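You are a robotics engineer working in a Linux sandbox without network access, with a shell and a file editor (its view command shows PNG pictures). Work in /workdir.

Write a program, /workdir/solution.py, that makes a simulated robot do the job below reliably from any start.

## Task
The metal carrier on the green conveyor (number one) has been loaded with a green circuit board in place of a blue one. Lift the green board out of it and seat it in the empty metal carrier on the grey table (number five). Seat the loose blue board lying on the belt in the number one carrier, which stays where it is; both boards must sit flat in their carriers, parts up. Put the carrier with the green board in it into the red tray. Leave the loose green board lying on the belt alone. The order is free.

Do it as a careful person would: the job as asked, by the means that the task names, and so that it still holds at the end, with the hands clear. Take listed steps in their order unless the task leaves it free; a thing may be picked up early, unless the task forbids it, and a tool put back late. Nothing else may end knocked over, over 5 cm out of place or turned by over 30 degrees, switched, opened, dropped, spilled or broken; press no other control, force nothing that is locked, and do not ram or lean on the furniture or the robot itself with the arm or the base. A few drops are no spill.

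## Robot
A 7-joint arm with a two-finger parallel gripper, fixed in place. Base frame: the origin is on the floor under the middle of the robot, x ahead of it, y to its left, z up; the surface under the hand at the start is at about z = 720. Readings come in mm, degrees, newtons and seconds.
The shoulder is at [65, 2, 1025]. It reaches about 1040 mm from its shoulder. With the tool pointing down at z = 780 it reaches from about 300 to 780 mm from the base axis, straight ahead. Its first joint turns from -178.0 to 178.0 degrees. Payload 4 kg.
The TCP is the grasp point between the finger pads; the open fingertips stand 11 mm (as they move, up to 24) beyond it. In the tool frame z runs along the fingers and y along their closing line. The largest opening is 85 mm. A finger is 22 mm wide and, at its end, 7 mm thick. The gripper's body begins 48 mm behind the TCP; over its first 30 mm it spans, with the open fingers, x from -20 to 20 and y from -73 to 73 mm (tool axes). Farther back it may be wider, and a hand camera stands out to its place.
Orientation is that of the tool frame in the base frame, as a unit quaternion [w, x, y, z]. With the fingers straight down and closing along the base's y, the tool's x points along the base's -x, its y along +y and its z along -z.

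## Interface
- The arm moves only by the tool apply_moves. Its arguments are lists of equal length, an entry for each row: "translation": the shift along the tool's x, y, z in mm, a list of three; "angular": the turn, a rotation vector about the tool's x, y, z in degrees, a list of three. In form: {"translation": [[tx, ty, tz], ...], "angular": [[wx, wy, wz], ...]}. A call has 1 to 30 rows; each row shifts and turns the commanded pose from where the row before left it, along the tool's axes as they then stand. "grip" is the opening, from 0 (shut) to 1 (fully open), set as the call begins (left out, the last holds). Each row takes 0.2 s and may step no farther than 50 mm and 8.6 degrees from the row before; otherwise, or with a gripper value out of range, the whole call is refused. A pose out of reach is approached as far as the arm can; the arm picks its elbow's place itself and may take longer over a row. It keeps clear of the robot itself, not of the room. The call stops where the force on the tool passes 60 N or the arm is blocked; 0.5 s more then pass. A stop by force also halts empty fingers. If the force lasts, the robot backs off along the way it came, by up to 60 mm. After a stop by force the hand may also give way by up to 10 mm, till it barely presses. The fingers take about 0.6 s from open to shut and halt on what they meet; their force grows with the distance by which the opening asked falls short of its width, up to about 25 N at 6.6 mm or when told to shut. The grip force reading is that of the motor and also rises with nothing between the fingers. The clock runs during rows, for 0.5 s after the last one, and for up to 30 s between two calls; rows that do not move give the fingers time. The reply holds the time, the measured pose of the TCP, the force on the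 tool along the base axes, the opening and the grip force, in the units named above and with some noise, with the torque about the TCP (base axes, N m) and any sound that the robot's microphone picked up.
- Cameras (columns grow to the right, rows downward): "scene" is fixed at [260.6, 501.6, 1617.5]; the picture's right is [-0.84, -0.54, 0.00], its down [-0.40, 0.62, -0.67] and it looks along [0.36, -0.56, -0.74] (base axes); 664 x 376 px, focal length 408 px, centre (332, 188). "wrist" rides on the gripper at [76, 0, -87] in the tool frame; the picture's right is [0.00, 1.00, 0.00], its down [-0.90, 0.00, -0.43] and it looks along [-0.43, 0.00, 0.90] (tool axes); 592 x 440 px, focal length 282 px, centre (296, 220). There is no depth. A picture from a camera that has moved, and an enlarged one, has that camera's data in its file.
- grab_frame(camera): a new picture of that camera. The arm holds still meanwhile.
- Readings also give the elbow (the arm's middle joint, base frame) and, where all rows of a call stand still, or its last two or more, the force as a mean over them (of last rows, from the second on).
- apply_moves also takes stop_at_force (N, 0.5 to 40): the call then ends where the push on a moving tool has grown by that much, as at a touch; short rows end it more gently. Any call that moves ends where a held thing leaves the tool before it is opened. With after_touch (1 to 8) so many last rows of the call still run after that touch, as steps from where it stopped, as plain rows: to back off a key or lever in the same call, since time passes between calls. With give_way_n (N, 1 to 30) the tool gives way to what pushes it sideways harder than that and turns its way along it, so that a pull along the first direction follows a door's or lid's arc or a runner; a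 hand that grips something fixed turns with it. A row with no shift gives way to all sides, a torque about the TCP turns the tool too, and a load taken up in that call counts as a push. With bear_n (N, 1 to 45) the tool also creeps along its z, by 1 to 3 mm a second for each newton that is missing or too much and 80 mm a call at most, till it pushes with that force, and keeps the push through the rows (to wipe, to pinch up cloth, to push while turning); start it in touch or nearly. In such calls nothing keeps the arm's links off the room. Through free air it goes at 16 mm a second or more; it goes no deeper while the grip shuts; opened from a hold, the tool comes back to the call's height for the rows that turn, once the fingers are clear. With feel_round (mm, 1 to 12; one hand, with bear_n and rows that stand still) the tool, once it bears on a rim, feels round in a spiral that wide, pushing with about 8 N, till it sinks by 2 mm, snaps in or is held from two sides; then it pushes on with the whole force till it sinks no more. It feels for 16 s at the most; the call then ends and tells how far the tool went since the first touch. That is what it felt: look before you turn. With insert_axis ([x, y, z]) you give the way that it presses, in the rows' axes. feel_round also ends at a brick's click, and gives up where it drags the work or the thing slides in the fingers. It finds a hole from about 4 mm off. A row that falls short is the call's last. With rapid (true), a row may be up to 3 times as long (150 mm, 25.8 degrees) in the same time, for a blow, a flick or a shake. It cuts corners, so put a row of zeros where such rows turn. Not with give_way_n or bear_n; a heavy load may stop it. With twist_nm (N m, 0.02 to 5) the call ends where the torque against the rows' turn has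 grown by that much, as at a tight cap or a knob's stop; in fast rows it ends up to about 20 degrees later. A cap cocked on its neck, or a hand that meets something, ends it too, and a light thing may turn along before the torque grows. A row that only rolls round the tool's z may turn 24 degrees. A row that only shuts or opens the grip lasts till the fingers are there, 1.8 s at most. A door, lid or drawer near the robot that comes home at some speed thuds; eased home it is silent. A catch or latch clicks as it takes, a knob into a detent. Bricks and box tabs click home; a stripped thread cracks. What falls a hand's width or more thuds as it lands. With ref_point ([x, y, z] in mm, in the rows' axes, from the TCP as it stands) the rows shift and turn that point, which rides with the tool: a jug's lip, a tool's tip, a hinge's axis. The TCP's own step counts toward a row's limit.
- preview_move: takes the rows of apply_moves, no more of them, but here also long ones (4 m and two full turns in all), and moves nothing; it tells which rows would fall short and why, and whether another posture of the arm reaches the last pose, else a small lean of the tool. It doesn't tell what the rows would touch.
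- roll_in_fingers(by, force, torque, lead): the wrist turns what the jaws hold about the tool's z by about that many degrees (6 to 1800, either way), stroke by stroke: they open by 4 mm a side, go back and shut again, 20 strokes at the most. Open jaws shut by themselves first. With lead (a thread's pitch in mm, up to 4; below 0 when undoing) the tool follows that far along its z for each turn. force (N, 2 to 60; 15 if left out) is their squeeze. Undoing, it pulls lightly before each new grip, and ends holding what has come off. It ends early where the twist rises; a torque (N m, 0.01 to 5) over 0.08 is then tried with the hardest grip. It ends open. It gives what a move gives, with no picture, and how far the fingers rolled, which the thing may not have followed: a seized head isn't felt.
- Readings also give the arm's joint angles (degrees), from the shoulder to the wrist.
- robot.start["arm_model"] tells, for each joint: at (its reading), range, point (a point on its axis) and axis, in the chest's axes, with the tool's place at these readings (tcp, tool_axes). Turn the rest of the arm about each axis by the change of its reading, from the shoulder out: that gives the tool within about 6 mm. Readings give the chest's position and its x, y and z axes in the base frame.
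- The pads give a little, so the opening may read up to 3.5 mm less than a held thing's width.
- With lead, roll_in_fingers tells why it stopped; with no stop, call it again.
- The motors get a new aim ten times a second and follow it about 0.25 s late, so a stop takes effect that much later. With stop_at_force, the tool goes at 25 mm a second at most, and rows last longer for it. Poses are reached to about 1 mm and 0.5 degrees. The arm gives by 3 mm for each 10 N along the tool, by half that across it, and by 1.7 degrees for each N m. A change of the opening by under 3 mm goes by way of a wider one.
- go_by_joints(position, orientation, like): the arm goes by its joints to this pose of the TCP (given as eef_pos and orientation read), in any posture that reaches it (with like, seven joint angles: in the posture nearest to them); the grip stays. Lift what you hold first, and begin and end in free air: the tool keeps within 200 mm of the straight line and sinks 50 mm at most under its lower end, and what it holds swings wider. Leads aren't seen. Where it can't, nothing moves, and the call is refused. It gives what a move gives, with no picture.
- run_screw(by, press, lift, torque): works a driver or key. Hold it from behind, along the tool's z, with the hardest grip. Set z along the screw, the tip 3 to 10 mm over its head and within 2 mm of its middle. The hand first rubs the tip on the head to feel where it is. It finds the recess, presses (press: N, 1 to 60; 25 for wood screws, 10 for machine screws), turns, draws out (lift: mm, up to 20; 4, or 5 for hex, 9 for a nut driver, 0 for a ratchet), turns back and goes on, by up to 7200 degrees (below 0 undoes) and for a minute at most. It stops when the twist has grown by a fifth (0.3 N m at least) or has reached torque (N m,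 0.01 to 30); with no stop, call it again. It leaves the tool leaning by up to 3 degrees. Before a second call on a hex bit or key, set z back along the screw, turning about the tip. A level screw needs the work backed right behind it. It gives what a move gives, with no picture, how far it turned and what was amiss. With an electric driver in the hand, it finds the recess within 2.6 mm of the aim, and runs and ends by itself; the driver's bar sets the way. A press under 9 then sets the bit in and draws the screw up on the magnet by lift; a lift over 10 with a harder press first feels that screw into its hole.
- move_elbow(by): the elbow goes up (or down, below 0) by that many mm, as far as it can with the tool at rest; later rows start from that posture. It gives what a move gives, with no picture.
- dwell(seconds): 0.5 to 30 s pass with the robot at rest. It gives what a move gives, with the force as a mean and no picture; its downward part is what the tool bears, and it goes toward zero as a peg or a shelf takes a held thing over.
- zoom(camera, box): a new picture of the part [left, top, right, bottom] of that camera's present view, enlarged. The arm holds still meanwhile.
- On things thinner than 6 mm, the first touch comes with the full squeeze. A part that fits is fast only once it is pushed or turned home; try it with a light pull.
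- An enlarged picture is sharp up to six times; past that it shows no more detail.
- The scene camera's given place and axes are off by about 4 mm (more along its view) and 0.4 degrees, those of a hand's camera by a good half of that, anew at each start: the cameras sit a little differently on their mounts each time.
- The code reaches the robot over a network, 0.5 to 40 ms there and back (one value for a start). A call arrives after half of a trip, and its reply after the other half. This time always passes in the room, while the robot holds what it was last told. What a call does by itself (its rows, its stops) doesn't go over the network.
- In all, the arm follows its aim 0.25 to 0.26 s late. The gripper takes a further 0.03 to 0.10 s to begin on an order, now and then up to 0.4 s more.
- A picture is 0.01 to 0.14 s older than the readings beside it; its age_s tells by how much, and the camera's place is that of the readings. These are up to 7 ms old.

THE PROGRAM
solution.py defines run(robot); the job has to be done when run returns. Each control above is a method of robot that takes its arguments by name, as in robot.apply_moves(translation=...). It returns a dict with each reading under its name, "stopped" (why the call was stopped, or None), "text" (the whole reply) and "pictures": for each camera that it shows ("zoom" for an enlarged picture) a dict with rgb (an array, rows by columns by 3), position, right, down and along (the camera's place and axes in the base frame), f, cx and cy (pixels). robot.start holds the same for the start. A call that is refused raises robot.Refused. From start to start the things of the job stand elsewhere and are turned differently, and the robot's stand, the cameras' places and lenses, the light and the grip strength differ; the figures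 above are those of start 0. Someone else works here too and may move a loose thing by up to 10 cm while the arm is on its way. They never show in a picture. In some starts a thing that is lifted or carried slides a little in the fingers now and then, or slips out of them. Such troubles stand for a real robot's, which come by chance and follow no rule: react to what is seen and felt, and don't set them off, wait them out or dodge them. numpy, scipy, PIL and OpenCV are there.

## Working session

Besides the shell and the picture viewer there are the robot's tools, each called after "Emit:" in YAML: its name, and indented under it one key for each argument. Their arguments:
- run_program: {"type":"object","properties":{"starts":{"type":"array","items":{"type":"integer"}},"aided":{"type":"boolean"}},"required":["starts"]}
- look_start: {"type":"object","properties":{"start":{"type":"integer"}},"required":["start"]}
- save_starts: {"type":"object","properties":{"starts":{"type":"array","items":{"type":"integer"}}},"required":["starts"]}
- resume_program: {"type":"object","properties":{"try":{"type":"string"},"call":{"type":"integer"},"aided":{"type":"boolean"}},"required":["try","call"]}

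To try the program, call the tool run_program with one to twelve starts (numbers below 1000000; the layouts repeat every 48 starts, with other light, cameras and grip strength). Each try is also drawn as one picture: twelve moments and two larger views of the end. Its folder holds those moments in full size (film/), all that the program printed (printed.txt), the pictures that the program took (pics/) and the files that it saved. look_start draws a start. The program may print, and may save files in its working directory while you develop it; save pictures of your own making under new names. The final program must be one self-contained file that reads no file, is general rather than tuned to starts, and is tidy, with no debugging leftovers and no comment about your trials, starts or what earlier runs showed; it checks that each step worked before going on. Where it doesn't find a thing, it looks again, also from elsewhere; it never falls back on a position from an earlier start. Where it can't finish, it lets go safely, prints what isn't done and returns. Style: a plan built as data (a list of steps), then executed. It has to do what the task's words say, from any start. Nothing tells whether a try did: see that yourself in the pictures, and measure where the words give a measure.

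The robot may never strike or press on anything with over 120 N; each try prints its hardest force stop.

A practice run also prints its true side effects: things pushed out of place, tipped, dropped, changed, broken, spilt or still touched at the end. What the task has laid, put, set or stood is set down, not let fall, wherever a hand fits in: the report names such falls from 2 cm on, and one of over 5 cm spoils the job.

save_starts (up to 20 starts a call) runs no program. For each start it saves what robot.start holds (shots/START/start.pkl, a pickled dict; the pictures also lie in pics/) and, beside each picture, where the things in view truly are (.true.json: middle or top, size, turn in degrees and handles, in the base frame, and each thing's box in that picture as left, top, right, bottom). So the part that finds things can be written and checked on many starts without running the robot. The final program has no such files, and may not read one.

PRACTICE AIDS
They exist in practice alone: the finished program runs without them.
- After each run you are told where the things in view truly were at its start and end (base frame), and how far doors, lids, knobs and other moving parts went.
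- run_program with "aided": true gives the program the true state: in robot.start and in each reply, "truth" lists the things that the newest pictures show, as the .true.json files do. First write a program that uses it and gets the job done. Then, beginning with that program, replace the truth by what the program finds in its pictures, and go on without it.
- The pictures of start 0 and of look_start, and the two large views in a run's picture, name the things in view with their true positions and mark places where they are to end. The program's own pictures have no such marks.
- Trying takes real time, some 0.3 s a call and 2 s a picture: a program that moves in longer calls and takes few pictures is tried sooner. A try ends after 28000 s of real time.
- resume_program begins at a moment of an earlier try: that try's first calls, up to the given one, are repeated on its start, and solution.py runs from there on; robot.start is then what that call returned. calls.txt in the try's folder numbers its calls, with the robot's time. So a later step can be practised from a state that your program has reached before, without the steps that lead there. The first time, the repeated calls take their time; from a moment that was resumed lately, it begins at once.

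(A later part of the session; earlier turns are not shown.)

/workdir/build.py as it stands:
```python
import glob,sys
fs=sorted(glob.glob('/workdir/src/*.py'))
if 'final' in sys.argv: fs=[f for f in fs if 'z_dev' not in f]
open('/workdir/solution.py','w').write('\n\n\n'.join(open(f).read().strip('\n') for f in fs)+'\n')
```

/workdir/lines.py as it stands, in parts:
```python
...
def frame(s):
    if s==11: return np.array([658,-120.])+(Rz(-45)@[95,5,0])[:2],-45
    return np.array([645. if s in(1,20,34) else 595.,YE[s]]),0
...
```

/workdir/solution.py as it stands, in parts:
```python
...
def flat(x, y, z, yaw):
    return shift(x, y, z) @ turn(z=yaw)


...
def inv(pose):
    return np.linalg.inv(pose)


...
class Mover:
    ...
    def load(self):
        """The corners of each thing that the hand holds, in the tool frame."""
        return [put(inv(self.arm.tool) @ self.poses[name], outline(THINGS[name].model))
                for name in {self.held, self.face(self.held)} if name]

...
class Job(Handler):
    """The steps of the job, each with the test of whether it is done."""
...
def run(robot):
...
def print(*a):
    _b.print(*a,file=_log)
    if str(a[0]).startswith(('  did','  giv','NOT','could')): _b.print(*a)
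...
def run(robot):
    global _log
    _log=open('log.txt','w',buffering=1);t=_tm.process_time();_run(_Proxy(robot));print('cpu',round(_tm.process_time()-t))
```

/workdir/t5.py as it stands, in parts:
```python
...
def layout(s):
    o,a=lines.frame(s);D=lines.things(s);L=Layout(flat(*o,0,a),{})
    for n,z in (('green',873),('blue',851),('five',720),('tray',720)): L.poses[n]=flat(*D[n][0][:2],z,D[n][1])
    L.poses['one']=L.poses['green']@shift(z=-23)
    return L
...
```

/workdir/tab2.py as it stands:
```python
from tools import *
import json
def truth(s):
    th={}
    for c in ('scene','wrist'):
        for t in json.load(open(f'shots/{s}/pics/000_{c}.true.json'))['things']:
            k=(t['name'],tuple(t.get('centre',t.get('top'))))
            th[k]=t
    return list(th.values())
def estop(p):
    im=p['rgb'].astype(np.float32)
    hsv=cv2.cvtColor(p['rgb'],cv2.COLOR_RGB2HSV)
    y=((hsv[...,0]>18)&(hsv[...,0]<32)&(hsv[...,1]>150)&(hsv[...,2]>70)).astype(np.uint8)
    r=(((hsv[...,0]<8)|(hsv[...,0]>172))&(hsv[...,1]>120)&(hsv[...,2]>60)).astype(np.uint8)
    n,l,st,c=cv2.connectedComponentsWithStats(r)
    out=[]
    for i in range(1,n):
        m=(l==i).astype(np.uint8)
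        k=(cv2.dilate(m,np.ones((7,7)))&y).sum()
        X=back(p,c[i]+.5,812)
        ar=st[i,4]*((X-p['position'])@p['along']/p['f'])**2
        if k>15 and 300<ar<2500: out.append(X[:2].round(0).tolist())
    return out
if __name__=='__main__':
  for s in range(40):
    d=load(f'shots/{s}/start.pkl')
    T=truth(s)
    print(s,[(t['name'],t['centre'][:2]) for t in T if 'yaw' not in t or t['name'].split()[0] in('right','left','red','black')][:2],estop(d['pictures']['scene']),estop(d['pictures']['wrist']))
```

Emit:
run_program:
  starts: [104,106,115,116,117,118,119,120,121,122]

```text
start 104: the program ran to its end; ended at 350 s after 135 calls; force stops 0; side effects: none; picture: runs/033_start104/film.png
truly, at the start (base frame, mm): circuit board middle [853.0, -231.0, 878.0], turned -90.0 degrees; seat of the number five carrier top [537.0, -13.0, 743.0], turned -126.0 degrees; circuit board middle [831.0, 90.0, 857.0], turned 154.0 degrees; seat of the number one carrier top [853.0, -231.0, 873.0], turned -90.0 degrees; number five board carrier middle [537.0, -13.0, 733.0], turned -126.0 degrees; reject tray top [506.0, -453.0, 723.0], turned 89.0 degrees
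truly, at the end (base frame, mm): circuit board middle [506.0, -454.0, 752.0], turned 169.0 degrees; circuit board middle [852.0, -230.0, 878.0], turned 90.0 degrees; seat of the number one carrier top [852.0, -229.0, 873.0], turned -90.0 degrees; number five board carrier middle [506.0, -453.0, 737.0], turned 170.0 degrees; number one board carrier middle [852.0, -229.0, 863.0], turned -90.0 degrees; left far clamp jaw middle [938.0, -72.0, 870.0], slid to 0.0 (shut 0.0, open 55.0); right amplifier lead middle [686.0, -257.0, 814.0]; right near clamp jaw middle [739.0, -415.0, 870.0], slid to 0.3 (shut 0.0, open 60.0); left second amplifier lead middle [691.0, -67.0, 846.0]; right switch lead middle [674.0, -433.0, 853.0]; left near clamp jaw middle [739.0, 85.0, 870.0], slid to 0.3 (shut 0.0, open 60.0); right fibre loop middle [690.0, -490.0, 829.0]; left switch lead middle [674.0, 67.0, 853.0]; circuit board middle [832.0, -558.0, 857.0], turned -82.0 degrees; right far clamp jaw middle [938.0, -572.0, 870.0], slid to 0.0 (shut 0.0, open 55.0); left cylinder cable middle [682.0, 109.0, 851.0]
truly, parts that move: black stop button slides from 0 (shut) to 5 (open) mm: -0 at the start, -0 to -0 on the way, -0 at the end; green start button slides from 0 (shut) to 5 (open) mm: -0 at the start, -0 to -0 on the way, -0 at the end; red emergency stop slides from 0 (shut) to 8 (open) mm: 0 at the start, 0 to 0 on the way, 0 at the end; left near clamp jaw slides from 0 (shut) to 60 (open) mm: 0.3 at the start, 0.3 to 0.3 on the way, 0.3 at the end; station selector turns from 0 (shut) to 120 (open) degrees: 60 at the start, 60 to 60 on the way, 60 at the end; left far clamp jaw slides from 0 (shut) to 55 (open) mm: 0 at the start, 0 to 0 on the way, 0 at the end; right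 far clamp jaw slides from 0 (shut) to 55 (open) mm: 0 at the start, 0 to 0 on the way, 0 at the end; right near clamp jaw slides from 0 (shut) to 60 (open) mm: 0.3 at the start, 0.3 to 0.3 on the way, 0.3 at the end
  did not work: carrier five has moved
  did not work: carrier five slipped out of the fingers

start 106: the program ran to its end; ended at 247 s after 132 calls; force stops 0; side effects: none; picture: runs/033_start106/film.png
truly, at the start (base frame, mm): circuit board middle [853.0, -105.0, 878.0], turned -90.0 degrees; seat of the number five carrier top [552.0, -164.0, 743.0], turned -179.0 degrees; circuit board middle [853.0, 103.0, 857.0], turned -82.0 degrees; seat of the number one carrier top [853.0, -105.0, 873.0], turned -90.0 degrees; number five board carrier middle [552.0, -164.0, 733.0], turned -179.0 degrees; reject tray top [522.0, -358.0, 723.0], turned 80.0 degrees; black stop button middle [500.0, 230.0, 779.0], slid to -0.0 (shut 0.0, open 5.0); left switch lead middle [674.0, 167.0, 853.0]
truly, at the end (base frame, mm): circuit board middle [521.0, -369.0, 752.0], turned 180.0 degrees; seat of the number five carrier top [521.0, -368.0, 747.0], turned 180.0 degrees; circuit board middle [853.0, -107.0, 878.0], turned -90.0 degrees; seat of the number one carrier top [852.0, -107.0, 873.0], turned -90.0 degrees; number five board carrier middle [521.0, -368.0, 737.0], turned 180.0 degrees; reject tray top [522.0, -358.0, 723.0], turned 80.0 degrees; number one board carrier middle [852.0, -107.0, 863.0], turned -90.0 degrees; left far clamp jaw middle [938.0, 28.0, 870.0], slid to 0.0 (shut 0.0, open 55.0); right amplifier lead middle [686.0, -157.0, 814.0]; left second amplifier lead middle [691.0, 33.0, 846.0];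 right near clamp jaw middle [739.0, -315.0, 870.0], slid to 0.3 (shut 0.0, open 60.0); right cylinder cable middle [682.0, -291.0, 851.0]; right switch lead middle [674.0, -333.0, 853.0]; left near clamp jaw middle [739.0, 185.0, 870.0], slid to 0.3 (shut 0.0, open 60.0); left switch lead middle [674.0, 167.0, 853.0]; circuit board middle [832.0, -432.0, 857.0], turned -82.0 degrees
truly, parts that move: black stop button slides from 0 (shut) to 5 (open) mm: -0 at the start, -0 to -0 on the way, -0 at the end; red emergency stop slides from 0 (shut) to 8 (open) mm: 0 at the start, 0 to 0 on the way, 0 at the end; left near clamp jaw slides from 0 (shut) to 60 (open) mm: 0.3 at the start, 0.3 to 0.3 on the way, 0.3 at the end; green start button slides from 0 (shut) to 5 (open) mm: -0 at the start, -0 to -0 on the way, -0 at the end; right near clamp jaw slides from 0 (shut) to 60 (open) mm: 0.3 at the start, 0.3 to 0.3 on the way, 0.3 at the end; left far clamp jaw slides from 0 (shut) to 55 (open) mm: 0 at the start, 0 to 0 on the way, 0 at the end; right far clamp jaw slides from 0 (shut) to 55 (open) mm: 0 at the start, 0 to 0 on the way, 0 at the end
  did not work: carrier five slipped out of the fingers
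  did not work: carrier five cannot be made out

start 115: the program ran to its end; ended at 276 s after 112 calls; force stops 0; side effects: none; picture: runs/033_start115/film.png
truly, at the start (base frame, mm): circuit board middle [853.0, -177.0, 878.0], turned -90.0 degrees; seat of the number five carrier top [521.0, -91.0, 743.0], turned -56.0 degrees; circuit board middle [883.0, 107.0, 857.0], turned 8.0 degrees; seat of the number one carrier top [853.0, -177.0, 873.0], turned -90.0 degrees; number five board carrier middle [521.0, -91.0, 733.0], turned -56.0 degrees; reject tray top [489.0, -367.0, 723.0], turned -162.0 degrees; left cylinder cable middle [682.0, 109.0, 851.0]; station selector middle [500.0, 255.0, 784.0], turned to 60.0 degrees (shut 0.0, open 120.0); green start button middle [500.0, 190.0, 779.0], slid to -0.0 (shut 0.0, open 5.0); red emergency stop middle [595.0, 135.0, 799.0], slid to 0.0 (shut 0.0, open 8.0); left switch lead middle [674.0, 67.0, 853.0]; black stop button middle [500.0, 130.0, 779.0], slid to -0.0 (shut 0.0, open 5.0); speed dial middle [500.0, 325.0, 784.0], turned to 60.0 degrees (shut 0.0, open 120.0); left amplifier lead middle [686.0, 243.0, 814.0]; left near clamp jaw middle [739.0, 85.0, 870.0], slid to 0.3 (shut 0.0, open 60.0); direction switch middle [500.0, 395.0, 784.0], turned to 90.0 degrees (shut 0.0, open 90.0)
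truly, at the end (base frame, mm): circuit board middle [489.0, -368.0, 752.0], turned -62.0 degrees; seat of the number five carrier top [489.0, -368.0, 747.0], turned -62.0 degrees; circuit board middle [853.0, -176.0, 878.0], turned 90.0 degrees; seat of the number one carrier top [853.0, -177.0, 873.0], turned -90.0 degrees; number five board carrier middle [489.0, -368.0, 737.0], turned -62.0 degrees; reject tray top [489.0, -367.0, 723.0], turned -162.0 degrees; number one board carrier middle [853.0, -177.0, 863.0], turned -90.0 degrees; left far clamp jaw middle [938.0, -72.0, 870.0], slid to 0.0 (shut 0.0, open 55.0); right amplifier lead middle [686.0, -257.0, 814.0]; right near clamp jaw middle [739.0, -415.0, 870.0], slid to 0.3 (shut 0.0, open 60.0); left near clamp jaw middle [739.0, 85.0, 870.0], slid to 0.3 (shut 0.0, open 60.0); right cylinder cable middle [682.0, -391.0, 851.0]; left switch lead middle [674.0, 67.0, 853.0]; right switch lead middle [674.0, -433.0, 853.0]; left cylinder cable middle [682.0, 109.0, 851.0]; circuit board middle [832.0, -504.0, 857.0], turned -82.0 degrees
truly, parts that move: station selector turns from 0 (shut) to 120 (open) degrees: 60 at the start, 60 to 60 on the way, 60 at the end; green start button slides from 0 (shut) to 5 (open) mm: -0 at the start, -0 to -0 on the way, -0 at the end; red emergency stop slides from 0 (shut) to 8 (open) mm: 0 at the start, 0 to 0 on the way, 0 at the end; black stop button slides from 0 (shut) to 5 (open) mm: -0 at the start, -0 to -0 on the way, -0 at the end; speed dial turns from 0 (shut) to 120 (open) degrees: 60 at the start, 60 to 60 on the way, 60 at the end; left near clamp jaw slides from 0 (shut) to 60 (open) mm: 0.3 at the start, 0.3 to 0.3 on the way, 0.3 at the end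; direction switch turns from 0 (shut) to 90 (open) degrees: 90 at the start, 90 to 90 on the way, 90 at the end; right near clamp jaw slides from 0 (shut) to 60 (open) mm: 0.3 at the start, 0.3 to 0.3 on the way, 0.3 at the end
  did not work: the blue board slipped out of the fingers

start 116: the program ran to its end; ended at 471 s after 186 calls; force stops 0; side effects: none; picture: runs/033_start116/film.png
truly, at the start (base frame, mm): circuit board middle [903.0, -23.0, 878.0], turned -90.0 degrees; seat of the number five carrier top [508.0, 135.0, 743.0], turned 113.0 degrees; circuit board middle [869.0, 176.0, 857.0], turned 5.0 degrees; seat of the number one carrier top [903.0, -23.0, 873.0], turned -90.0 degrees; number five board carrier middle [508.0, 135.0, 733.0], turned 113.0 degrees; reject tray top [529.0, -36.0, 723.0], turned 67.0 degrees; left second amplifier lead middle [741.0, 183.0, 846.0]; reject tray middle [529.0, -36.0, 737.0], turned 67.0 degrees; right amplifier lead middle [736.0, -7.0, 814.0]; left fibre loop middle [739.0, 261.0, 830.0]; left switch lead middle [724.0, 317.0, 853.0]; black stop button middle [550.0, 380.0, 779.0], slid to -0.0 (shut 0.0, open 5.0); right cylinder cable middle [732.0, -141.0, 851.0]
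truly, at the end (base frame, mm): circuit board middle [529.0, -37.0, 752.0], turned 167.0 degrees; seat of the number five carrier top [529.0, -36.0, 747.0], turned -14.0 degrees; circuit board middle [902.0, -23.0, 878.0], turned 90.0 degrees; seat of the number one carrier top [903.0, -23.0, 873.0], turned -90.0 degrees; number five board carrier middle [529.0, -36.0, 737.0], turned -14.0 degrees; reject tray top [529.0, -36.0, 723.0], turned 67.0 degrees; number one board carrier middle [903.0, -23.0, 863.0], turned -90.0 degrees; right near clamp jaw middle [789.0, -165.0, 870.0], slid to 0.3 (shut 0.0, open 60.0); right amplifier lead middle [736.0, -7.0, 814.0]; right cylinder cable middle [732.0, -141.0, 851.0]; right switch lead middle [724.0, -183.0, 853.0]; left far clamp jaw middle [989.0, 178.0, 870.0], slid to 0.0 (shut 0.0, open 55.0); right far clamp jaw middle [988.0, -322.0, 870.0], slid to 0.0 (shut 0.0, open 55.0); circuit board middle [882.0, -350.0, 857.0], turned -82.0 degrees; left near clamp jaw middle [789.0, 335.0, 870.0], slid to 0.3 (shut 0.0, open 60.0); left switch lead middle [724.0, 317.0, 853.0]
truly, parts that move: black stop button slides from 0 (shut) to 5 (open) mm: -0 at the start, -0 to -0 on the way, -0 at the end; right near clamp jaw slides from 0 (shut) to 60 (open) mm: 0.3 at the start, 0.3 to 0.3 on the way, 0.3 at the end; left far clamp jaw slides from 0 (shut) to 55 (open) mm: 0 at the start, 0 to 0 on the way, 0 at the end; right far clamp jaw slides from 0 (shut) to 55 (open) mm: 0 at the start, 0 to 0 on the way, 0 at the end; left near clamp jaw slides from 0 (shut) to 60 (open) mm: 0.3 at the start, 0.3 to 0.3 on the way, 0.3 at the end
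  did not work: carrier five slipped out of the fingers
  did not work: the blue board slipped out of the fingers
  did not work: the blue board slipped out of the fingers

start 117: the program ran to its end; ended at 211 s after 104 calls; force stops 0; side effects: none; picture: runs/033_start117/film.png
truly, at the start (base frame, mm): circuit board middle [853.0, -57.0, 878.0], turned -90.0 degrees; seat of the number five carrier top [483.0, -93.0, 743.0], turned 7.0 degrees; circuit board middle [869.0, 237.0, 857.0], turned 156.0 degrees; seat of the number one carrier top [853.0, -57.0, 873.0], turned -90.0 degrees; number five board carrier middle [483.0, -93.0, 733.0], turned 7.0 degrees; reject tray top [452.0, -325.0, 723.0], turned 123.0 degrees; reject tray middle [452.0, -325.0, 737.0], turned 123.0 degrees; right switch lead middle [674.0, -333.0, 853.0]
truly, at the end (base frame, mm): circuit board middle [452.0, -324.0, 752.0], turned -157.0 degrees; seat of the number five carrier top [452.0, -324.0, 747.0], turned 23.0 degrees; circuit board middle [852.0, -58.0, 878.0], turned 90.0 degrees; seat of the number one carrier top [852.0, -57.0, 873.0], turned -90.0 degrees; number five board carrier middle [452.0, -324.0, 737.0], turned 23.0 degrees; reject tray top [452.0, -325.0, 723.0], turned 123.0 degrees; number one board carrier middle [852.0, -57.0, 863.0], turned -90.0 degrees; left far clamp jaw middle [938.0, 28.0, 870.0], slid to 0.0 (shut 0.0, open 55.0); left second amplifier lead middle [691.0, 33.0, 846.0]; right amplifier lead middle [686.0, -157.0, 814.0]; left near clamp jaw middle [739.0, 185.0, 870.0], slid to 0.3 (shut 0.0, open 60.0); right near clamp jaw middle [739.0, -315.0, 870.0], slid to 0.3 (shut 0.0, open 60.0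); left switch lead middle [674.0, 167.0, 853.0]; right cylinder cable middle [682.0, -291.0, 851.0]; right switch lead middle [674.0, -333.0, 853.0]; circuit board middle [832.0, -384.0, 857.0], turned -82.0 degrees
truly, parts that move: black stop button slides from 0 (shut) to 5 (open) mm: -0 at the start, -0 to -0 on the way, -0 at the end; green start button slides from 0 (shut) to 5 (open) mm: -0 at the start, -0 to -0 on the way, -0 at the end; red emergency stop slides from 0 (shut) to 8 (open) mm: 0 at the start, 0 to 0 on the way, 0 at the end; station selector turns from 0 (shut) to 120 (open) degrees: 60 at the start, 60 to 60 on the way, 60 at the end; left near clamp jaw slides from 0 (shut) to 60 (open) mm: 0.3 at the start, 0.3 to 0.3 on the way, 0.3 at the end; right near clamp jaw slides from 0 (shut) to 60 (open) mm: 0.3 at the start, 0.3 to 0.3 on the way, 0.3 at the end; left far clamp jaw slides from 0 (shut) to 55 (open) mm: 0 at the start, 0 to 0 on the way, 0 at the end; right far clamp jaw slides from 0 (shut) to 55 (open) mm: 0 at the start, 0 to 0 on the way, 0 at the end

start 118: the program ran to its end; ended at 203 s after 97 calls; force stops 0; side effects: none; picture: runs/033_start118/film.png
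truly, at the start (base frame, mm): circuit board middle [853.0, -240.0, 878.0], turned -90.0 degrees; seat of the number five carrier top [474.0, -171.0, 743.0], turned -164.0 degrees; circuit board middle [891.0, 85.0, 857.0], turned 130.0 degrees; seat of the number one carrier top [853.0, -240.0, 873.0], turned -90.0 degrees; number five board carrier middle [474.0, -171.0, 733.0], turned -164.0 degrees; reject tray top [447.0, -509.0, 723.0], turned -140.0 degrees; left switch lead middle [674.0, 67.0, 853.0]; black stop button middle [500.0, 130.0, 779.0], slid to -0.0 (shut 0.0, open 5.0); left cylinder cable middle [682.0, 109.0, 851.0]; red emergency stop middle [595.0, 135.0, 799.0], slid to 0.0 (shut 0.0, open 8.0); green start button middle [500.0, 190.0, 779.0], slid to -0.0 (shut 0.0, open 5.0); left fibre loop middle [689.0, 11.0, 830.0]; left near clamp jaw middle [739.0, 85.0, 870.0], slid to 0.3 (shut 0.0, open 60.0); station selector middle [500.0, 255.0, 784.0], turned to 60.0 degrees (shut 0.0, open 120.0); left second amplifier lead middle [691.0, -67.0, 846.0]; left amplifier lead middle [686.0, 243.0, 814.0]
truly, at the end (base frame, mm): circuit board middle [447.0, -510.0, 752.0], turned -60.0 degrees; seat of the number five carrier top [447.0, -510.0, 747.0], turned -60.0 degrees; circuit board middle [853.0, -241.0, 878.0], turned 90.0 degrees; seat of the number one carrier top [852.0, -241.0, 873.0], turned -90.0 degrees; number five board carrier middle [447.0, -510.0, 737.0], turned -60.0 degrees; reject tray top [447.0, -509.0, 723.0], turned -140.0 degrees; number one board carrier middle [852.0, -241.0, 863.0], turned -90.0 degrees; right amplifier lead middle [686.0, -257.0, 814.0]; right near clamp jaw middle [739.0, -415.0, 870.0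], slid to 0.3 (shut 0.0, open 60.0); left far clamp jaw middle [938.0, -72.0, 870.0], slid to 0.0 (shut 0.0, open 55.0); right cylinder cable middle [682.0, -391.0, 851.0]; left second amplifier lead middle [691.0, -67.0, 846.0]; right switch lead middle [674.0, -433.0, 853.0]; right fibre loop middle [690.0, -490.0, 829.0]; circuit board middle [832.0, -567.0, 857.0], turned -82.0 degrees; right far clamp jaw middle [938.0, -572.0, 870.0], slid to 0.0 (shut 0.0, open 55.0)
truly, parts that move: black stop button slides from 0 (shut) to 5 (open) mm: -0 at the start, -0 to -0 on the way, -0 at the end; red emergency stop slides from 0 (shut) to 8 (open) mm: 0 at the start, 0 to 0 on the way, 0 at the end; green start button slides from 0 (shut) to 5 (open) mm: -0 at the start, -0 to -0 on the way, -0 at the end; left near clamp jaw slides from 0 (shut) to 60 (open) mm: 0.3 at the start, 0.3 to 0.3 on the way, 0.3 at the end; station selector turns from 0 (shut) to 120 (open) degrees: 60 at the start, 60 to 60 on the way, 60 at the end; right near clamp jaw slides from 0 (shut) to 60 (open) mm: 0.3 at the start, 0.3 to 0.3 on the way, 0.3 at the end; left far clamp jaw slides from 0 (shut) to 55 (open) mm: 0 at the start, 0 to 0 on the way, 0 at the end; right far clamp jaw slides from 0 (shut) to 55 (open) mm: 0 at the start, 0 to 0 on the way, 0 at the end

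start 119: the program ran to its end; ended at 258 s after 137 calls; force stops 0; side effects: none; picture: runs/033_start119/film.png
truly, at the start (base frame, mm): circuit board middle [853.0, -149.0, 878.0], turned -90.0 degrees; seat of the number five carrier top [487.0, 118.0, 743.0], turned -136.0 degrees; circuit board middle [817.0, -5.0, 857.0], turned 4.0 degrees; seat of the number one carrier top [853.0, -149.0, 873.0], turned -90.0 degrees; number five board carrier middle [487.0, 118.0, 733.0], turned -136.0 degrees; reject tray top [513.0, -129.0, 723.0], turned -92.0 degrees; right cylinder cable middle [682.0, -141.0, 851.0]; right switch lead middle [674.0, -183.0, 853.0]; right amplifier lead middle [686.0, -7.0, 814.0]; right near clamp jaw middle [739.0, -165.0, 870.0], slid to 0.3 (shut 0.0, open 60.0); reject tray middle [513.0, -129.0, 737.0], turned -92.0 degrees; left second amplifier lead middle [691.0, 183.0, 846.0]
truly, at the end (base frame, mm): circuit board middle [514.0, -130.0, 752.0], turned -12.0 degrees; seat of the number five carrier top [514.0, -130.0, 747.0], turned -12.0 degrees; circuit board middle [854.0, -150.0, 878.0], turned 90.0 degrees; seat of the number one carrier top [853.0, -149.0, 873.0], turned -90.0 degrees; number five board carrier middle [514.0, -130.0, 737.0], turned -12.0 degrees; reject tray top [513.0, -129.0, 723.0], turned -92.0 degrees; number one board carrier middle [853.0, -149.0, 863.0], turned -90.0 degrees; right near clamp jaw middle [739.0, -165.0, 870.0], slid to 0.3 (shut 0.0, open 60.0); right cylinder cable middle [682.0, -141.0, 851.0]; right switch lead middle [674.0, -183.0, 853.0]; right far clamp jaw middle [938.0, -322.0, 870.0], slid to 0.0 (shut 0.0, open 55.0); right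 amplifier lead middle [686.0, -7.0, 814.0]; right second amplifier lead middle [692.0, -334.0, 822.0]; circuit board middle [832.0, -476.0, 857.0], turned -82.0 degrees; left second amplifier lead middle [691.0, 183.0, 846.0]; reject tray middle [513.0, -129.0, 737.0], turned -92.0 degrees
truly, parts that move: right near clamp jaw slides from 0 (shut) to 60 (open) mm: 0.3 at the start, 0.3 to 0.3 on the way, 0.3 at the end; black stop button slides from 0 (shut) to 5 (open) mm: -0 at the start, -0 to -0 on the way, -0 at the end; left far clamp jaw slides from 0 (shut) to 55 (open) mm: 0 at the start, 0 to 0 on the way, 0 at the end; right far clamp jaw slides from 0 (shut) to 55 (open) mm: 0 at the start, 0 to 0 on the way, 0 at the end; red emergency stop slides from 0 (shut) to 8 (open) mm: 0 at the start, 0 to 0 on the way, 0 at the end; left near clamp jaw slides from 0 (shut) to 60 (open) mm: 0.3 at the start, 0.3 to 0.3 on the way, 0.3 at the end; green start button slides from 0 (shut) to 5 (open) mm: -0 at the start, -0 to -0 on the way, -0 at the end; station selector turns from 0 (shut) to 120 (open) degrees: 60 at the start, 60 to 60 on the way, 60 at the end
  did not work: the green board slipped out of the fingers

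start 120: the program ran to its end; ended at 300 s after 116 calls; force stops 0; side effects: none; picture: runs/033_start120/film.png
truly, at the start (base frame, mm): circuit board middle [853.0, -255.0, 878.0], turned -90.0 degrees; seat of the number five carrier top [469.0, -56.0, 743.0], turned 119.0 degrees; circuit board middle [876.0, 115.0, 857.0], turned -79.0 degrees; seat of the number one carrier top [853.0, -255.0, 873.0], turned -90.0 degrees; number five board carrier middle [469.0, -56.0, 733.0], turned 119.0 degrees; reject tray top [448.0, -311.0, 723.0], turned 148.0 degrees; left second amplifier lead middle [691.0, -67.0, 846.0]; left switch lead middle [674.0, 67.0, 853.0]; black stop button middle [500.0, 130.0, 779.0], slid to -0.0 (shut 0.0, open 5.0); left fibre loop middle [689.0, 11.0, 830.0]; left cylinder cable middle [682.0, 109.0, 851.0]; red emergency stop middle [595.0, 135.0, 799.0], slid to 0.0 (shut 0.0, open 8.0); right amplifier lead middle [686.0, -257.0, 814.0]; green start button middle [500.0, 190.0, 779.0], slid to -0.0 (shut 0.0, open 5.0); left near clamp jaw middle [739.0, 85.0, 870.0], slid to 0.3 (shut 0.0, open 60.0); reject tray middle [448.0, -311.0, 737.0], turned 148.0 degrees
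truly, at the end (base frame, mm): circuit board middle [448.0, -311.0, 752.0], turned -132.0 degrees; seat of the number five carrier top [449.0, -311.0, 747.0], turned 48.0 degrees; circuit board middle [853.0, -255.0, 878.0], turned -90.0 degrees; seat of the number one carrier top [853.0, -255.0, 873.0], turned -90.0 degrees; number five board carrier middle [449.0, -311.0, 737.0], turned 48.0 degrees; reject tray top [448.0, -311.0, 723.0], turned 148.0 degrees; number one board carrier middle [853.0, -255.0, 863.0], turned -90.0 degrees; right near clamp jaw middle [739.0, -415.0, 870.0], slid to 0.3 (shut 0.0, open 60.0); right amplifier lead middle [686.0, -257.0, 814.0]; left far clamp jaw middle [938.0, -72.0, 870.0], slid to 0.0 (shut 0.0, open 55.0); left second amplifier lead middle [691.0, -67.0, 846.0]; right switch lead middle [674.0, -433.0, 853.0]; right fibre loop middle [690.0, -490.0, 829.0]; left near clamp jaw middle [739.0, 85.0, 870.0], slid to 0.3 (shut 0.0, open 60.0); circuit board middle [832.0, -582.0, 857.0], turned -82.0 degrees; right far clamp jaw middle [938.0, -572.0, 870.0], slid to 0.0 (shut 0.0, open 55.0)
truly, parts that move: black stop button slides from 0 (shut) to 5 (open) mm: -0 at the start, -0 to -0 on the way, -0 at the end; red emergency stop slides from 0 (shut) to 8 (open) mm: 0 at the start, 0 to 0 on the way, 0 at the end; green start button slides from 0 (shut) to 5 (open) mm: -0 at the start, -0 to -0 on the way, -0 at the end; left near clamp jaw slides from 0 (shut) to 60 (open) mm: 0.3 at the start, 0.3 to 0.3 on the way, 0.3 at the end; station selector turns from 0 (shut) to 120 (open) degrees: 60 at the start, 60 to 60 on the way, 60 at the end; speed dial turns from 0 (shut) to 120 (open) degrees: 60 at the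 start, 60 to 60 on the way, 60 at the end; right near clamp jaw slides from 0 (shut) to 60 (open) mm: 0.3 at the start, 0.3 to 0.3 on the way, 0.3 at the end; left far clamp jaw slides from 0 (shut) to 55 (open) mm: 0 at the start, 0 to 0 on the way, 0 at the end

start 121: the program ran to its end; ended at 241 s after 121 calls; force stops 0; side effects: none; picture: runs/033_start121/film.png
truly, at the start (base frame, mm): circuit board middle [853.0, -84.0, 878.0], turned -90.0 degrees; seat of the number five carrier top [468.0, 168.0, 743.0], turned 162.0 degrees; circuit board middle [792.0, 259.0, 857.0], turned -160.0 degrees; seat of the number one carrier top [853.0, -84.0, 873.0], turned -90.0 degrees; number five board carrier middle [468.0, 168.0, 733.0], turned 162.0 degrees; reject tray top [493.0, -92.0, 723.0], turned -158.0 degrees
truly, at the end (base frame, mm): circuit board middle [492.0, -91.0, 752.0], turned -58.0 degrees; seat of the number five carrier top [492.0, -91.0, 747.0], turned 122.0 degrees; circuit board middle [854.0, -84.0, 878.0], turned 90.0 degrees; seat of the number one carrier top [853.0, -84.0, 873.0], turned -90.0 degrees; number five board carrier middle [492.0, -91.0, 737.0], turned 122.0 degrees; reject tray top [493.0, -92.0, 723.0], turned -158.0 degrees; number one board carrier middle [853.0, -84.0, 863.0], turned -90.0 degrees; right near clamp jaw middle [739.0, -115.0, 870.0], slid to 0.3 (shut 0.0, open 60.0); right cylinder cable middle [682.0, -91.0, 851.0]; right switch lead middle [674.0, -133.0, 853.0]; right far clamp jaw middle [938.0, -272.0, 870.0], slid to 0.0 (shut 0.0, open 55.0); right amplifier lead middle [686.0, 43.0, 814.0]; left far clamp jaw middle [939.0, 228.0, 870.0], slid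 to 0.0 (shut 0.0, open 55.0); circuit board middle [832.0, -411.0, 857.0], turned -82.0 degrees; reject tray middle [493.0, -92.0, 737.0], turned -158.0 degrees
truly, parts that move: right near clamp jaw slides from 0 (shut) to 60 (open) mm: 0.3 at the start, 0.3 to 0.3 on the way, 0.3 at the end; left far clamp jaw slides from 0 (shut) to 55 (open) mm: 0 at the start, 0 to 0 on the way, 0 at the end; left near clamp jaw slides from 0 (shut) to 60 (open) mm: 0.3 at the start, 0.3 to 0.3 on the way, 0.3 at the end; right far clamp jaw slides from 0 (shut) to 55 (open) mm: 0 at the start, 0 to 0 on the way, 0 at the end; black stop button slides from 0 (shut) to 5 (open) mm: -0 at the start, -0 to -0 on the way, -0 at the end; red emergency stop slides from 0 (shut) to 8 (open) mm: 0 at the start, 0 to 0 on the way, 0 at the end; green start button slides from 0 (shut) to 5 (open) mm: -0 at the start, -0 to -0 on the way, -0 at the end; station selector turns from 0 (shut) to 120 (open) degrees: 60 at the start, 60 to 60 on the way, 60 at the end

start 122: the program ran to its end; ended at 384 s after 189 calls; force stops 0; side effects: none; picture: runs/033_start122/film.png
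truly, at the start (base frame, mm): circuit board middle [853.0, -154.0, 878.0], turned -90.0 degrees; seat of the number five carrier top [526.0, -52.0, 743.0], turned 8.0 degrees; circuit board middle [850.0, 170.0, 857.0], turned 9.0 degrees; seat of the number one carrier top [853.0, -154.0, 873.0], turned -90.0 degrees; number five board carrier middle [526.0, -52.0, 733.0], turned 8.0 degrees; reject tray top [470.0, -227.0, 723.0], turned -102.0 degrees; black stop button middle [500.0, 230.0, 779.0], slid to -0.0 (shut 0.0, open 5.0); green start button middle [500.0, 290.0, 779.0], slid to -0.0 (shut 0.0, open 5.0); left switch lead middle [674.0, 167.0, 853.0]; red emergency stop middle [595.0, 235.0, 799.0], slid to 0.0 (shut 0.0, open 8.0)
truly, at the end (base frame, mm): circuit board middle [470.0, -228.0, 752.0], turned 157.0 degrees; seat of the number five carrier top [469.0, -228.0, 747.0], turned -23.0 degrees; circuit board middle [854.0, -153.0, 878.0], turned 90.0 degrees; seat of the number one carrier top [853.0, -154.0, 873.0], turned -90.0 degrees; number five board carrier middle [469.0, -228.0, 737.0], turned -23.0 degrees; reject tray top [470.0, -227.0, 723.0], turned -102.0 degrees; number one board carrier middle [853.0, -154.0, 863.0], turned -90.0 degrees; right near clamp jaw middle [739.0, -315.0, 870.0], slid to 0.3 (shut 0.0, open 60.0); right amplifier lead middle [686.0, -157.0, 814.0]; left far clamp jaw middle [938.0, 28.0, 870.0], slid to 0.0 (shut 0.0, open 55.0); left second amplifier lead middle [691.0, 33.0, 846.0]; right switch lead middle [674.0, -333.0, 853.0]; right fibre loop middle [690.0, -390.0, 829.0]; left near clamp jaw middle [739.0, 185.0, 870.0], slid to 0.3 (shut 0.0, open 60.0); circuit board middle [832.0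, -481.0, 857.0], turned -82.0 degrees; right far clamp jaw middle [938.0, -472.0, 870.0], slid to 0.0 (shut 0.0, open 55.0)
truly, parts that move: black stop button slides from 0 (shut) to 5 (open) mm: -0 at the start, -0 to -0 on the way, -0 at the end; green start button slides from 0 (shut) to 5 (open) mm: -0 at the start, -0 to -0 on the way, -0 at the end; red emergency stop slides from 0 (shut) to 8 (open) mm: 0 at the start, 0 to 0 on the way, 0 at the end; left near clamp jaw slides from 0 (shut) to 60 (open) mm: 0.3 at the start, 0.3 to 0.3 on the way, 0.3 at the end; right near clamp jaw slides from 0 (shut) to 60 (open) mm: 0.3 at the start, 0.3 to 0.3 on the way, 0.3 at the end; left far clamp jaw slides from 0 (shut) to 55 (open) mm: 0 at the start, 0 to 0 on the way, 0 at the end; right far clamp jaw slides from 0 (shut) to 55 (open) mm: 0 at the start, 0 to 0 on the way, 0 at the end; station selector turns from 0 (shut) to 120 (open) degrees: 60 at the start, 60 to 60 on the way, 60 at the end
  did not work: carrier five slipped out of the fingers
  did not work: the green board slipped out of the fingers
  did not work: carrier five slipped out of the fingers
  did not work: the blue board slipped out of the fingers
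```

```bash
cd /workdir && grep -n "^L[0-9]* \(carrier\|tray\)" /tmp/l104.txt | head -6; python3 - <<'E'
import lines;print(lines.frame(104%48))
E
cat > mkres.py <<'E'
import pickle,subprocess,sys
import numpy as np
subprocess.run(['python3','build.py'])
st=pickle.load(open('shots/8/start.pkl','rb'))
am={k:np.asarray(v).tolist() for k,v in st['arm_model'].items()}
d=pickle.load(open('runs/032_start104/L15.pkl','rb'));m=(np.linalg.inv(d['given'])@d['pose']).tolist()
open('solution.py','a').write(f'''
_init=Job.__init__
def _i2(s,robot):
    robot.start=dict(robot.start)
    robot.start.setdefault('arm_model',{am!r})
    robot.start['pictures']=robot.grab_frame(camera='wrist')['pictures']
    _init(s,robot)
    s.layout.cell=flat(595,135,0,0);s.mount=np.array({m!r});s.calibrated=True
    s.poses.update(one=flat(853,-231,850,-90),five=flat(496.3,-13,720,29.8),tray=flat(506,-453,720,89),blue=flat(831,90,851,154),spare=flat(832,-558,851,-82),green=flat(477.2,18.9,721,-150.1))
    s.astray.add('green')
Job.__init__=_i2
''')
print('ok')
E
python3 mkres.py
```

```text
8:L1 carrier q0.85 (535.5 -15.6 714.9 y53.7 t0.3) from (536.9 -19.3 720.0 y55.4 t0.0) s2.5
10:L2 tray q0.92 (504.4 -456.1 713.8 y-90.7 t0.0) from (505.8 -451.6 720.0 y-90.0 t0.0) s2.4
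34:L9 carrier q0.81 (536.9 -12.9 719.9 y53.7 t0.1) from (535.9 -18.6 720.0 y53.8 t0.0) s3.0
40:L10 carrier q0.85 (536.9 -12.8 719.8 y53.7 t0.2) from (536.9 -12.9 720.0 y53.7 t0.0) s3.0
50:L11 carrier q0.74 (495.3 -13.6 766.4 y30.8 t0.2) from (495.0 -13.8 766.3 y30.8 t0.1) s2.9
57:L12 carrier q0.86 (496.6 -13.0 719.8 y30.2 t0.1) from (496.5 -13.9 720.0 y30.4 t0.0) s2.9
(array([595., 135.]), 0)
ok
```

```bash
cd /workdir && ls && wc -l src/*.py && cat build.py && cat mkres.py
```

```text
build.py
bviews.pkl
clamp.py
dev.py
e1.py
e2.py
e3.py
e4.py
e5.py
e6.py
e7.py
e8.py
e9.py
ed.py
geom1.py
geom2.py
hmap.npz
jr.py
k2.py
kin.py
lg.sh
lib0.py
lines.py
m.py
mkres.py
mont.py
old
ov.py
pics
runs
sh.py
shots
solution.py
src
src_bak_019
src_bak_020
src_bak_024
src_bak_027
start0
sweep.py
t1.py
t10.py
t11.py
t12.py
t13.py
t14.py
t15.py
t16.py
t17.py
t17b.py
t18.py
t19.py
t2.py
t20.py
t21.py
t3.py
t4.py
t5.py
t6.py
t7.py
t8.py
t9.py
tab.py
tab2.py
tools.py
v
   83 src/a_geo.py
   66 src/b_models.py
  137 src/c_cell.py
  193 src/d_vision.py
   57 src/e_marks.py
  175 src/f_arm.py
  190 src/g_layout.py
  431 src/h_job.py
  219 src/i_plan.py
   73 src/z_dev.py
 1624 total
import glob,sys
fs=sorted(glob.glob('/workdir/src/*.py'))
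if 'final' in sys.argv: fs=[f for f in fs if 'z_dev' not in f]
open('/workdir/solution.py','w').write('\n\n\n'.join(open(f).read().strip('\n') for f in fs)+'\n')
import pickle,subprocess,sys
import numpy as np
subprocess.run(['python3','build.py'])
st=pickle.load(open('shots/8/start.pkl','rb'))
am={k:np.asarray(v).tolist() for k,v in st['arm_model'].items()}
d=pickle.load(open('runs/032_start104/L15.pkl','rb'));m=(np.linalg.inv(d['given'])@d['pose']).tolist()
open('solution.py','a').write(f'''
_init=Job.__init__
def _i2(s,robot):
    robot.start=dict(robot.start)
    robot.start.setdefault('arm_model',{am!r})
    robot.start['pictures']=robot.grab_frame(camera='wrist')['pictures']
    _init(s,robot)
    s.layout.cell=flat(595,135,0,0);s.mount=np.array({m!r});s.calibrated=True
    s.poses.update(one=flat(853,-231,850,-90),five=flat(496.3,-13,720,29.8),tray=flat(506,-453,720,89),blue=flat(831,90,851,154),spare=flat(832,-558,851,-82),green=flat(477.2,18.9,721,-150.1))
    s.astray.add('green')
Job.__init__=_i2
''')
print('ok')
```

Emit:
resume_program:
  try: "032_start104"
  call: 60

```text
start 104: the program ran to its end; ended at 468 s after 135 calls; force stops 0; side effects: none; picture: runs/034_start104/film.png
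truly, at the start (base frame, mm): circuit board middle [853.0, -231.0, 878.0], turned -90.0 degrees; seat of the number five carrier top [537.0, -13.0, 743.0], turned -126.0 degrees; circuit board middle [831.0, 90.0, 857.0], turned 154.0 degrees; seat of the number one carrier top [853.0, -231.0, 873.0], turned -90.0 degrees; number five board carrier middle [537.0, -13.0, 733.0], turned -126.0 degrees; reject tray top [506.0, -453.0, 723.0], turned 89.0 degrees
truly, at the end (base frame, mm): circuit board middle [507.0, -453.0, 752.0], turned -11.0 degrees; circuit board middle [853.0, -231.0, 878.0], turned 90.0 degrees; seat of the number one carrier top [853.0, -231.0, 873.0], turned -90.0 degrees; number five board carrier middle [506.0, -453.0, 737.0], turned 169.0 degrees; number one board carrier middle [853.0, -231.0, 863.0], turned -90.0 degrees; left far clamp jaw middle [938.0, -72.0, 870.0], slid to 0.0 (shut 0.0, open 55.0); right amplifier lead middle [686.0, -257.0, 814.0]; right near clamp jaw middle [739.0, -415.0, 870.0], slid to 0.3 (shut 0.0, open 60.0); left second amplifier lead middle [691.0, -67.0, 846.0]; right switch lead middle [674.0, -433.0, 853.0]; right fibre loop middle [690.0, -490.0, 829.0]; left near clamp jaw middle [739.0, 85.0, 870.0], slid to 0.3 (shut 0.0, open 60.0); left switch lead middle [674.0, 67.0, 853.0]; circuit board middle [832.0, -558.0, 857.0], turned -82.0 degrees; right far clamp jaw middle [938.0, -572.0, 870.0], slid to 0.0 (shut 0.0, open 55.0); left cylinder cable middle [682.0, 109.0, 851.0]
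truly, parts that move: black stop button slides from 0 (shut) to 5 (open) mm: -0 at the start, -0 to -0 on the way, -0 at the end; green start button slides from 0 (shut) to 5 (open) mm: -0 at the start, -0 to -0 on the way, -0 at the end; red emergency stop slides from 0 (shut) to 8 (open) mm: 0 at the start, 0 to 0 on the way, 0 at the end; left near clamp jaw slides from 0 (shut) to 60 (open) mm: 0.3 at the start, 0.3 to 0.3 on the way, 0.3 at the end; station selector turns from 0 (shut) to 120 (open) degrees: 60 at the start, 60 to 60 on the way, 60 at the end; left far clamp jaw slides from 0 (shut) to 55 (open) mm: 0 at the start, 0 to 0 on the way, 0 at the end; right far clamp jaw slides from 0 (shut) to 55 (open) mm: 0 at the start, 0 to 0 on the way, 0 at the end; speed dial turns from 0 (shut) to 120 (open) degrees: 60 at the start, 60 to 60 on the way, 60 at the end
```

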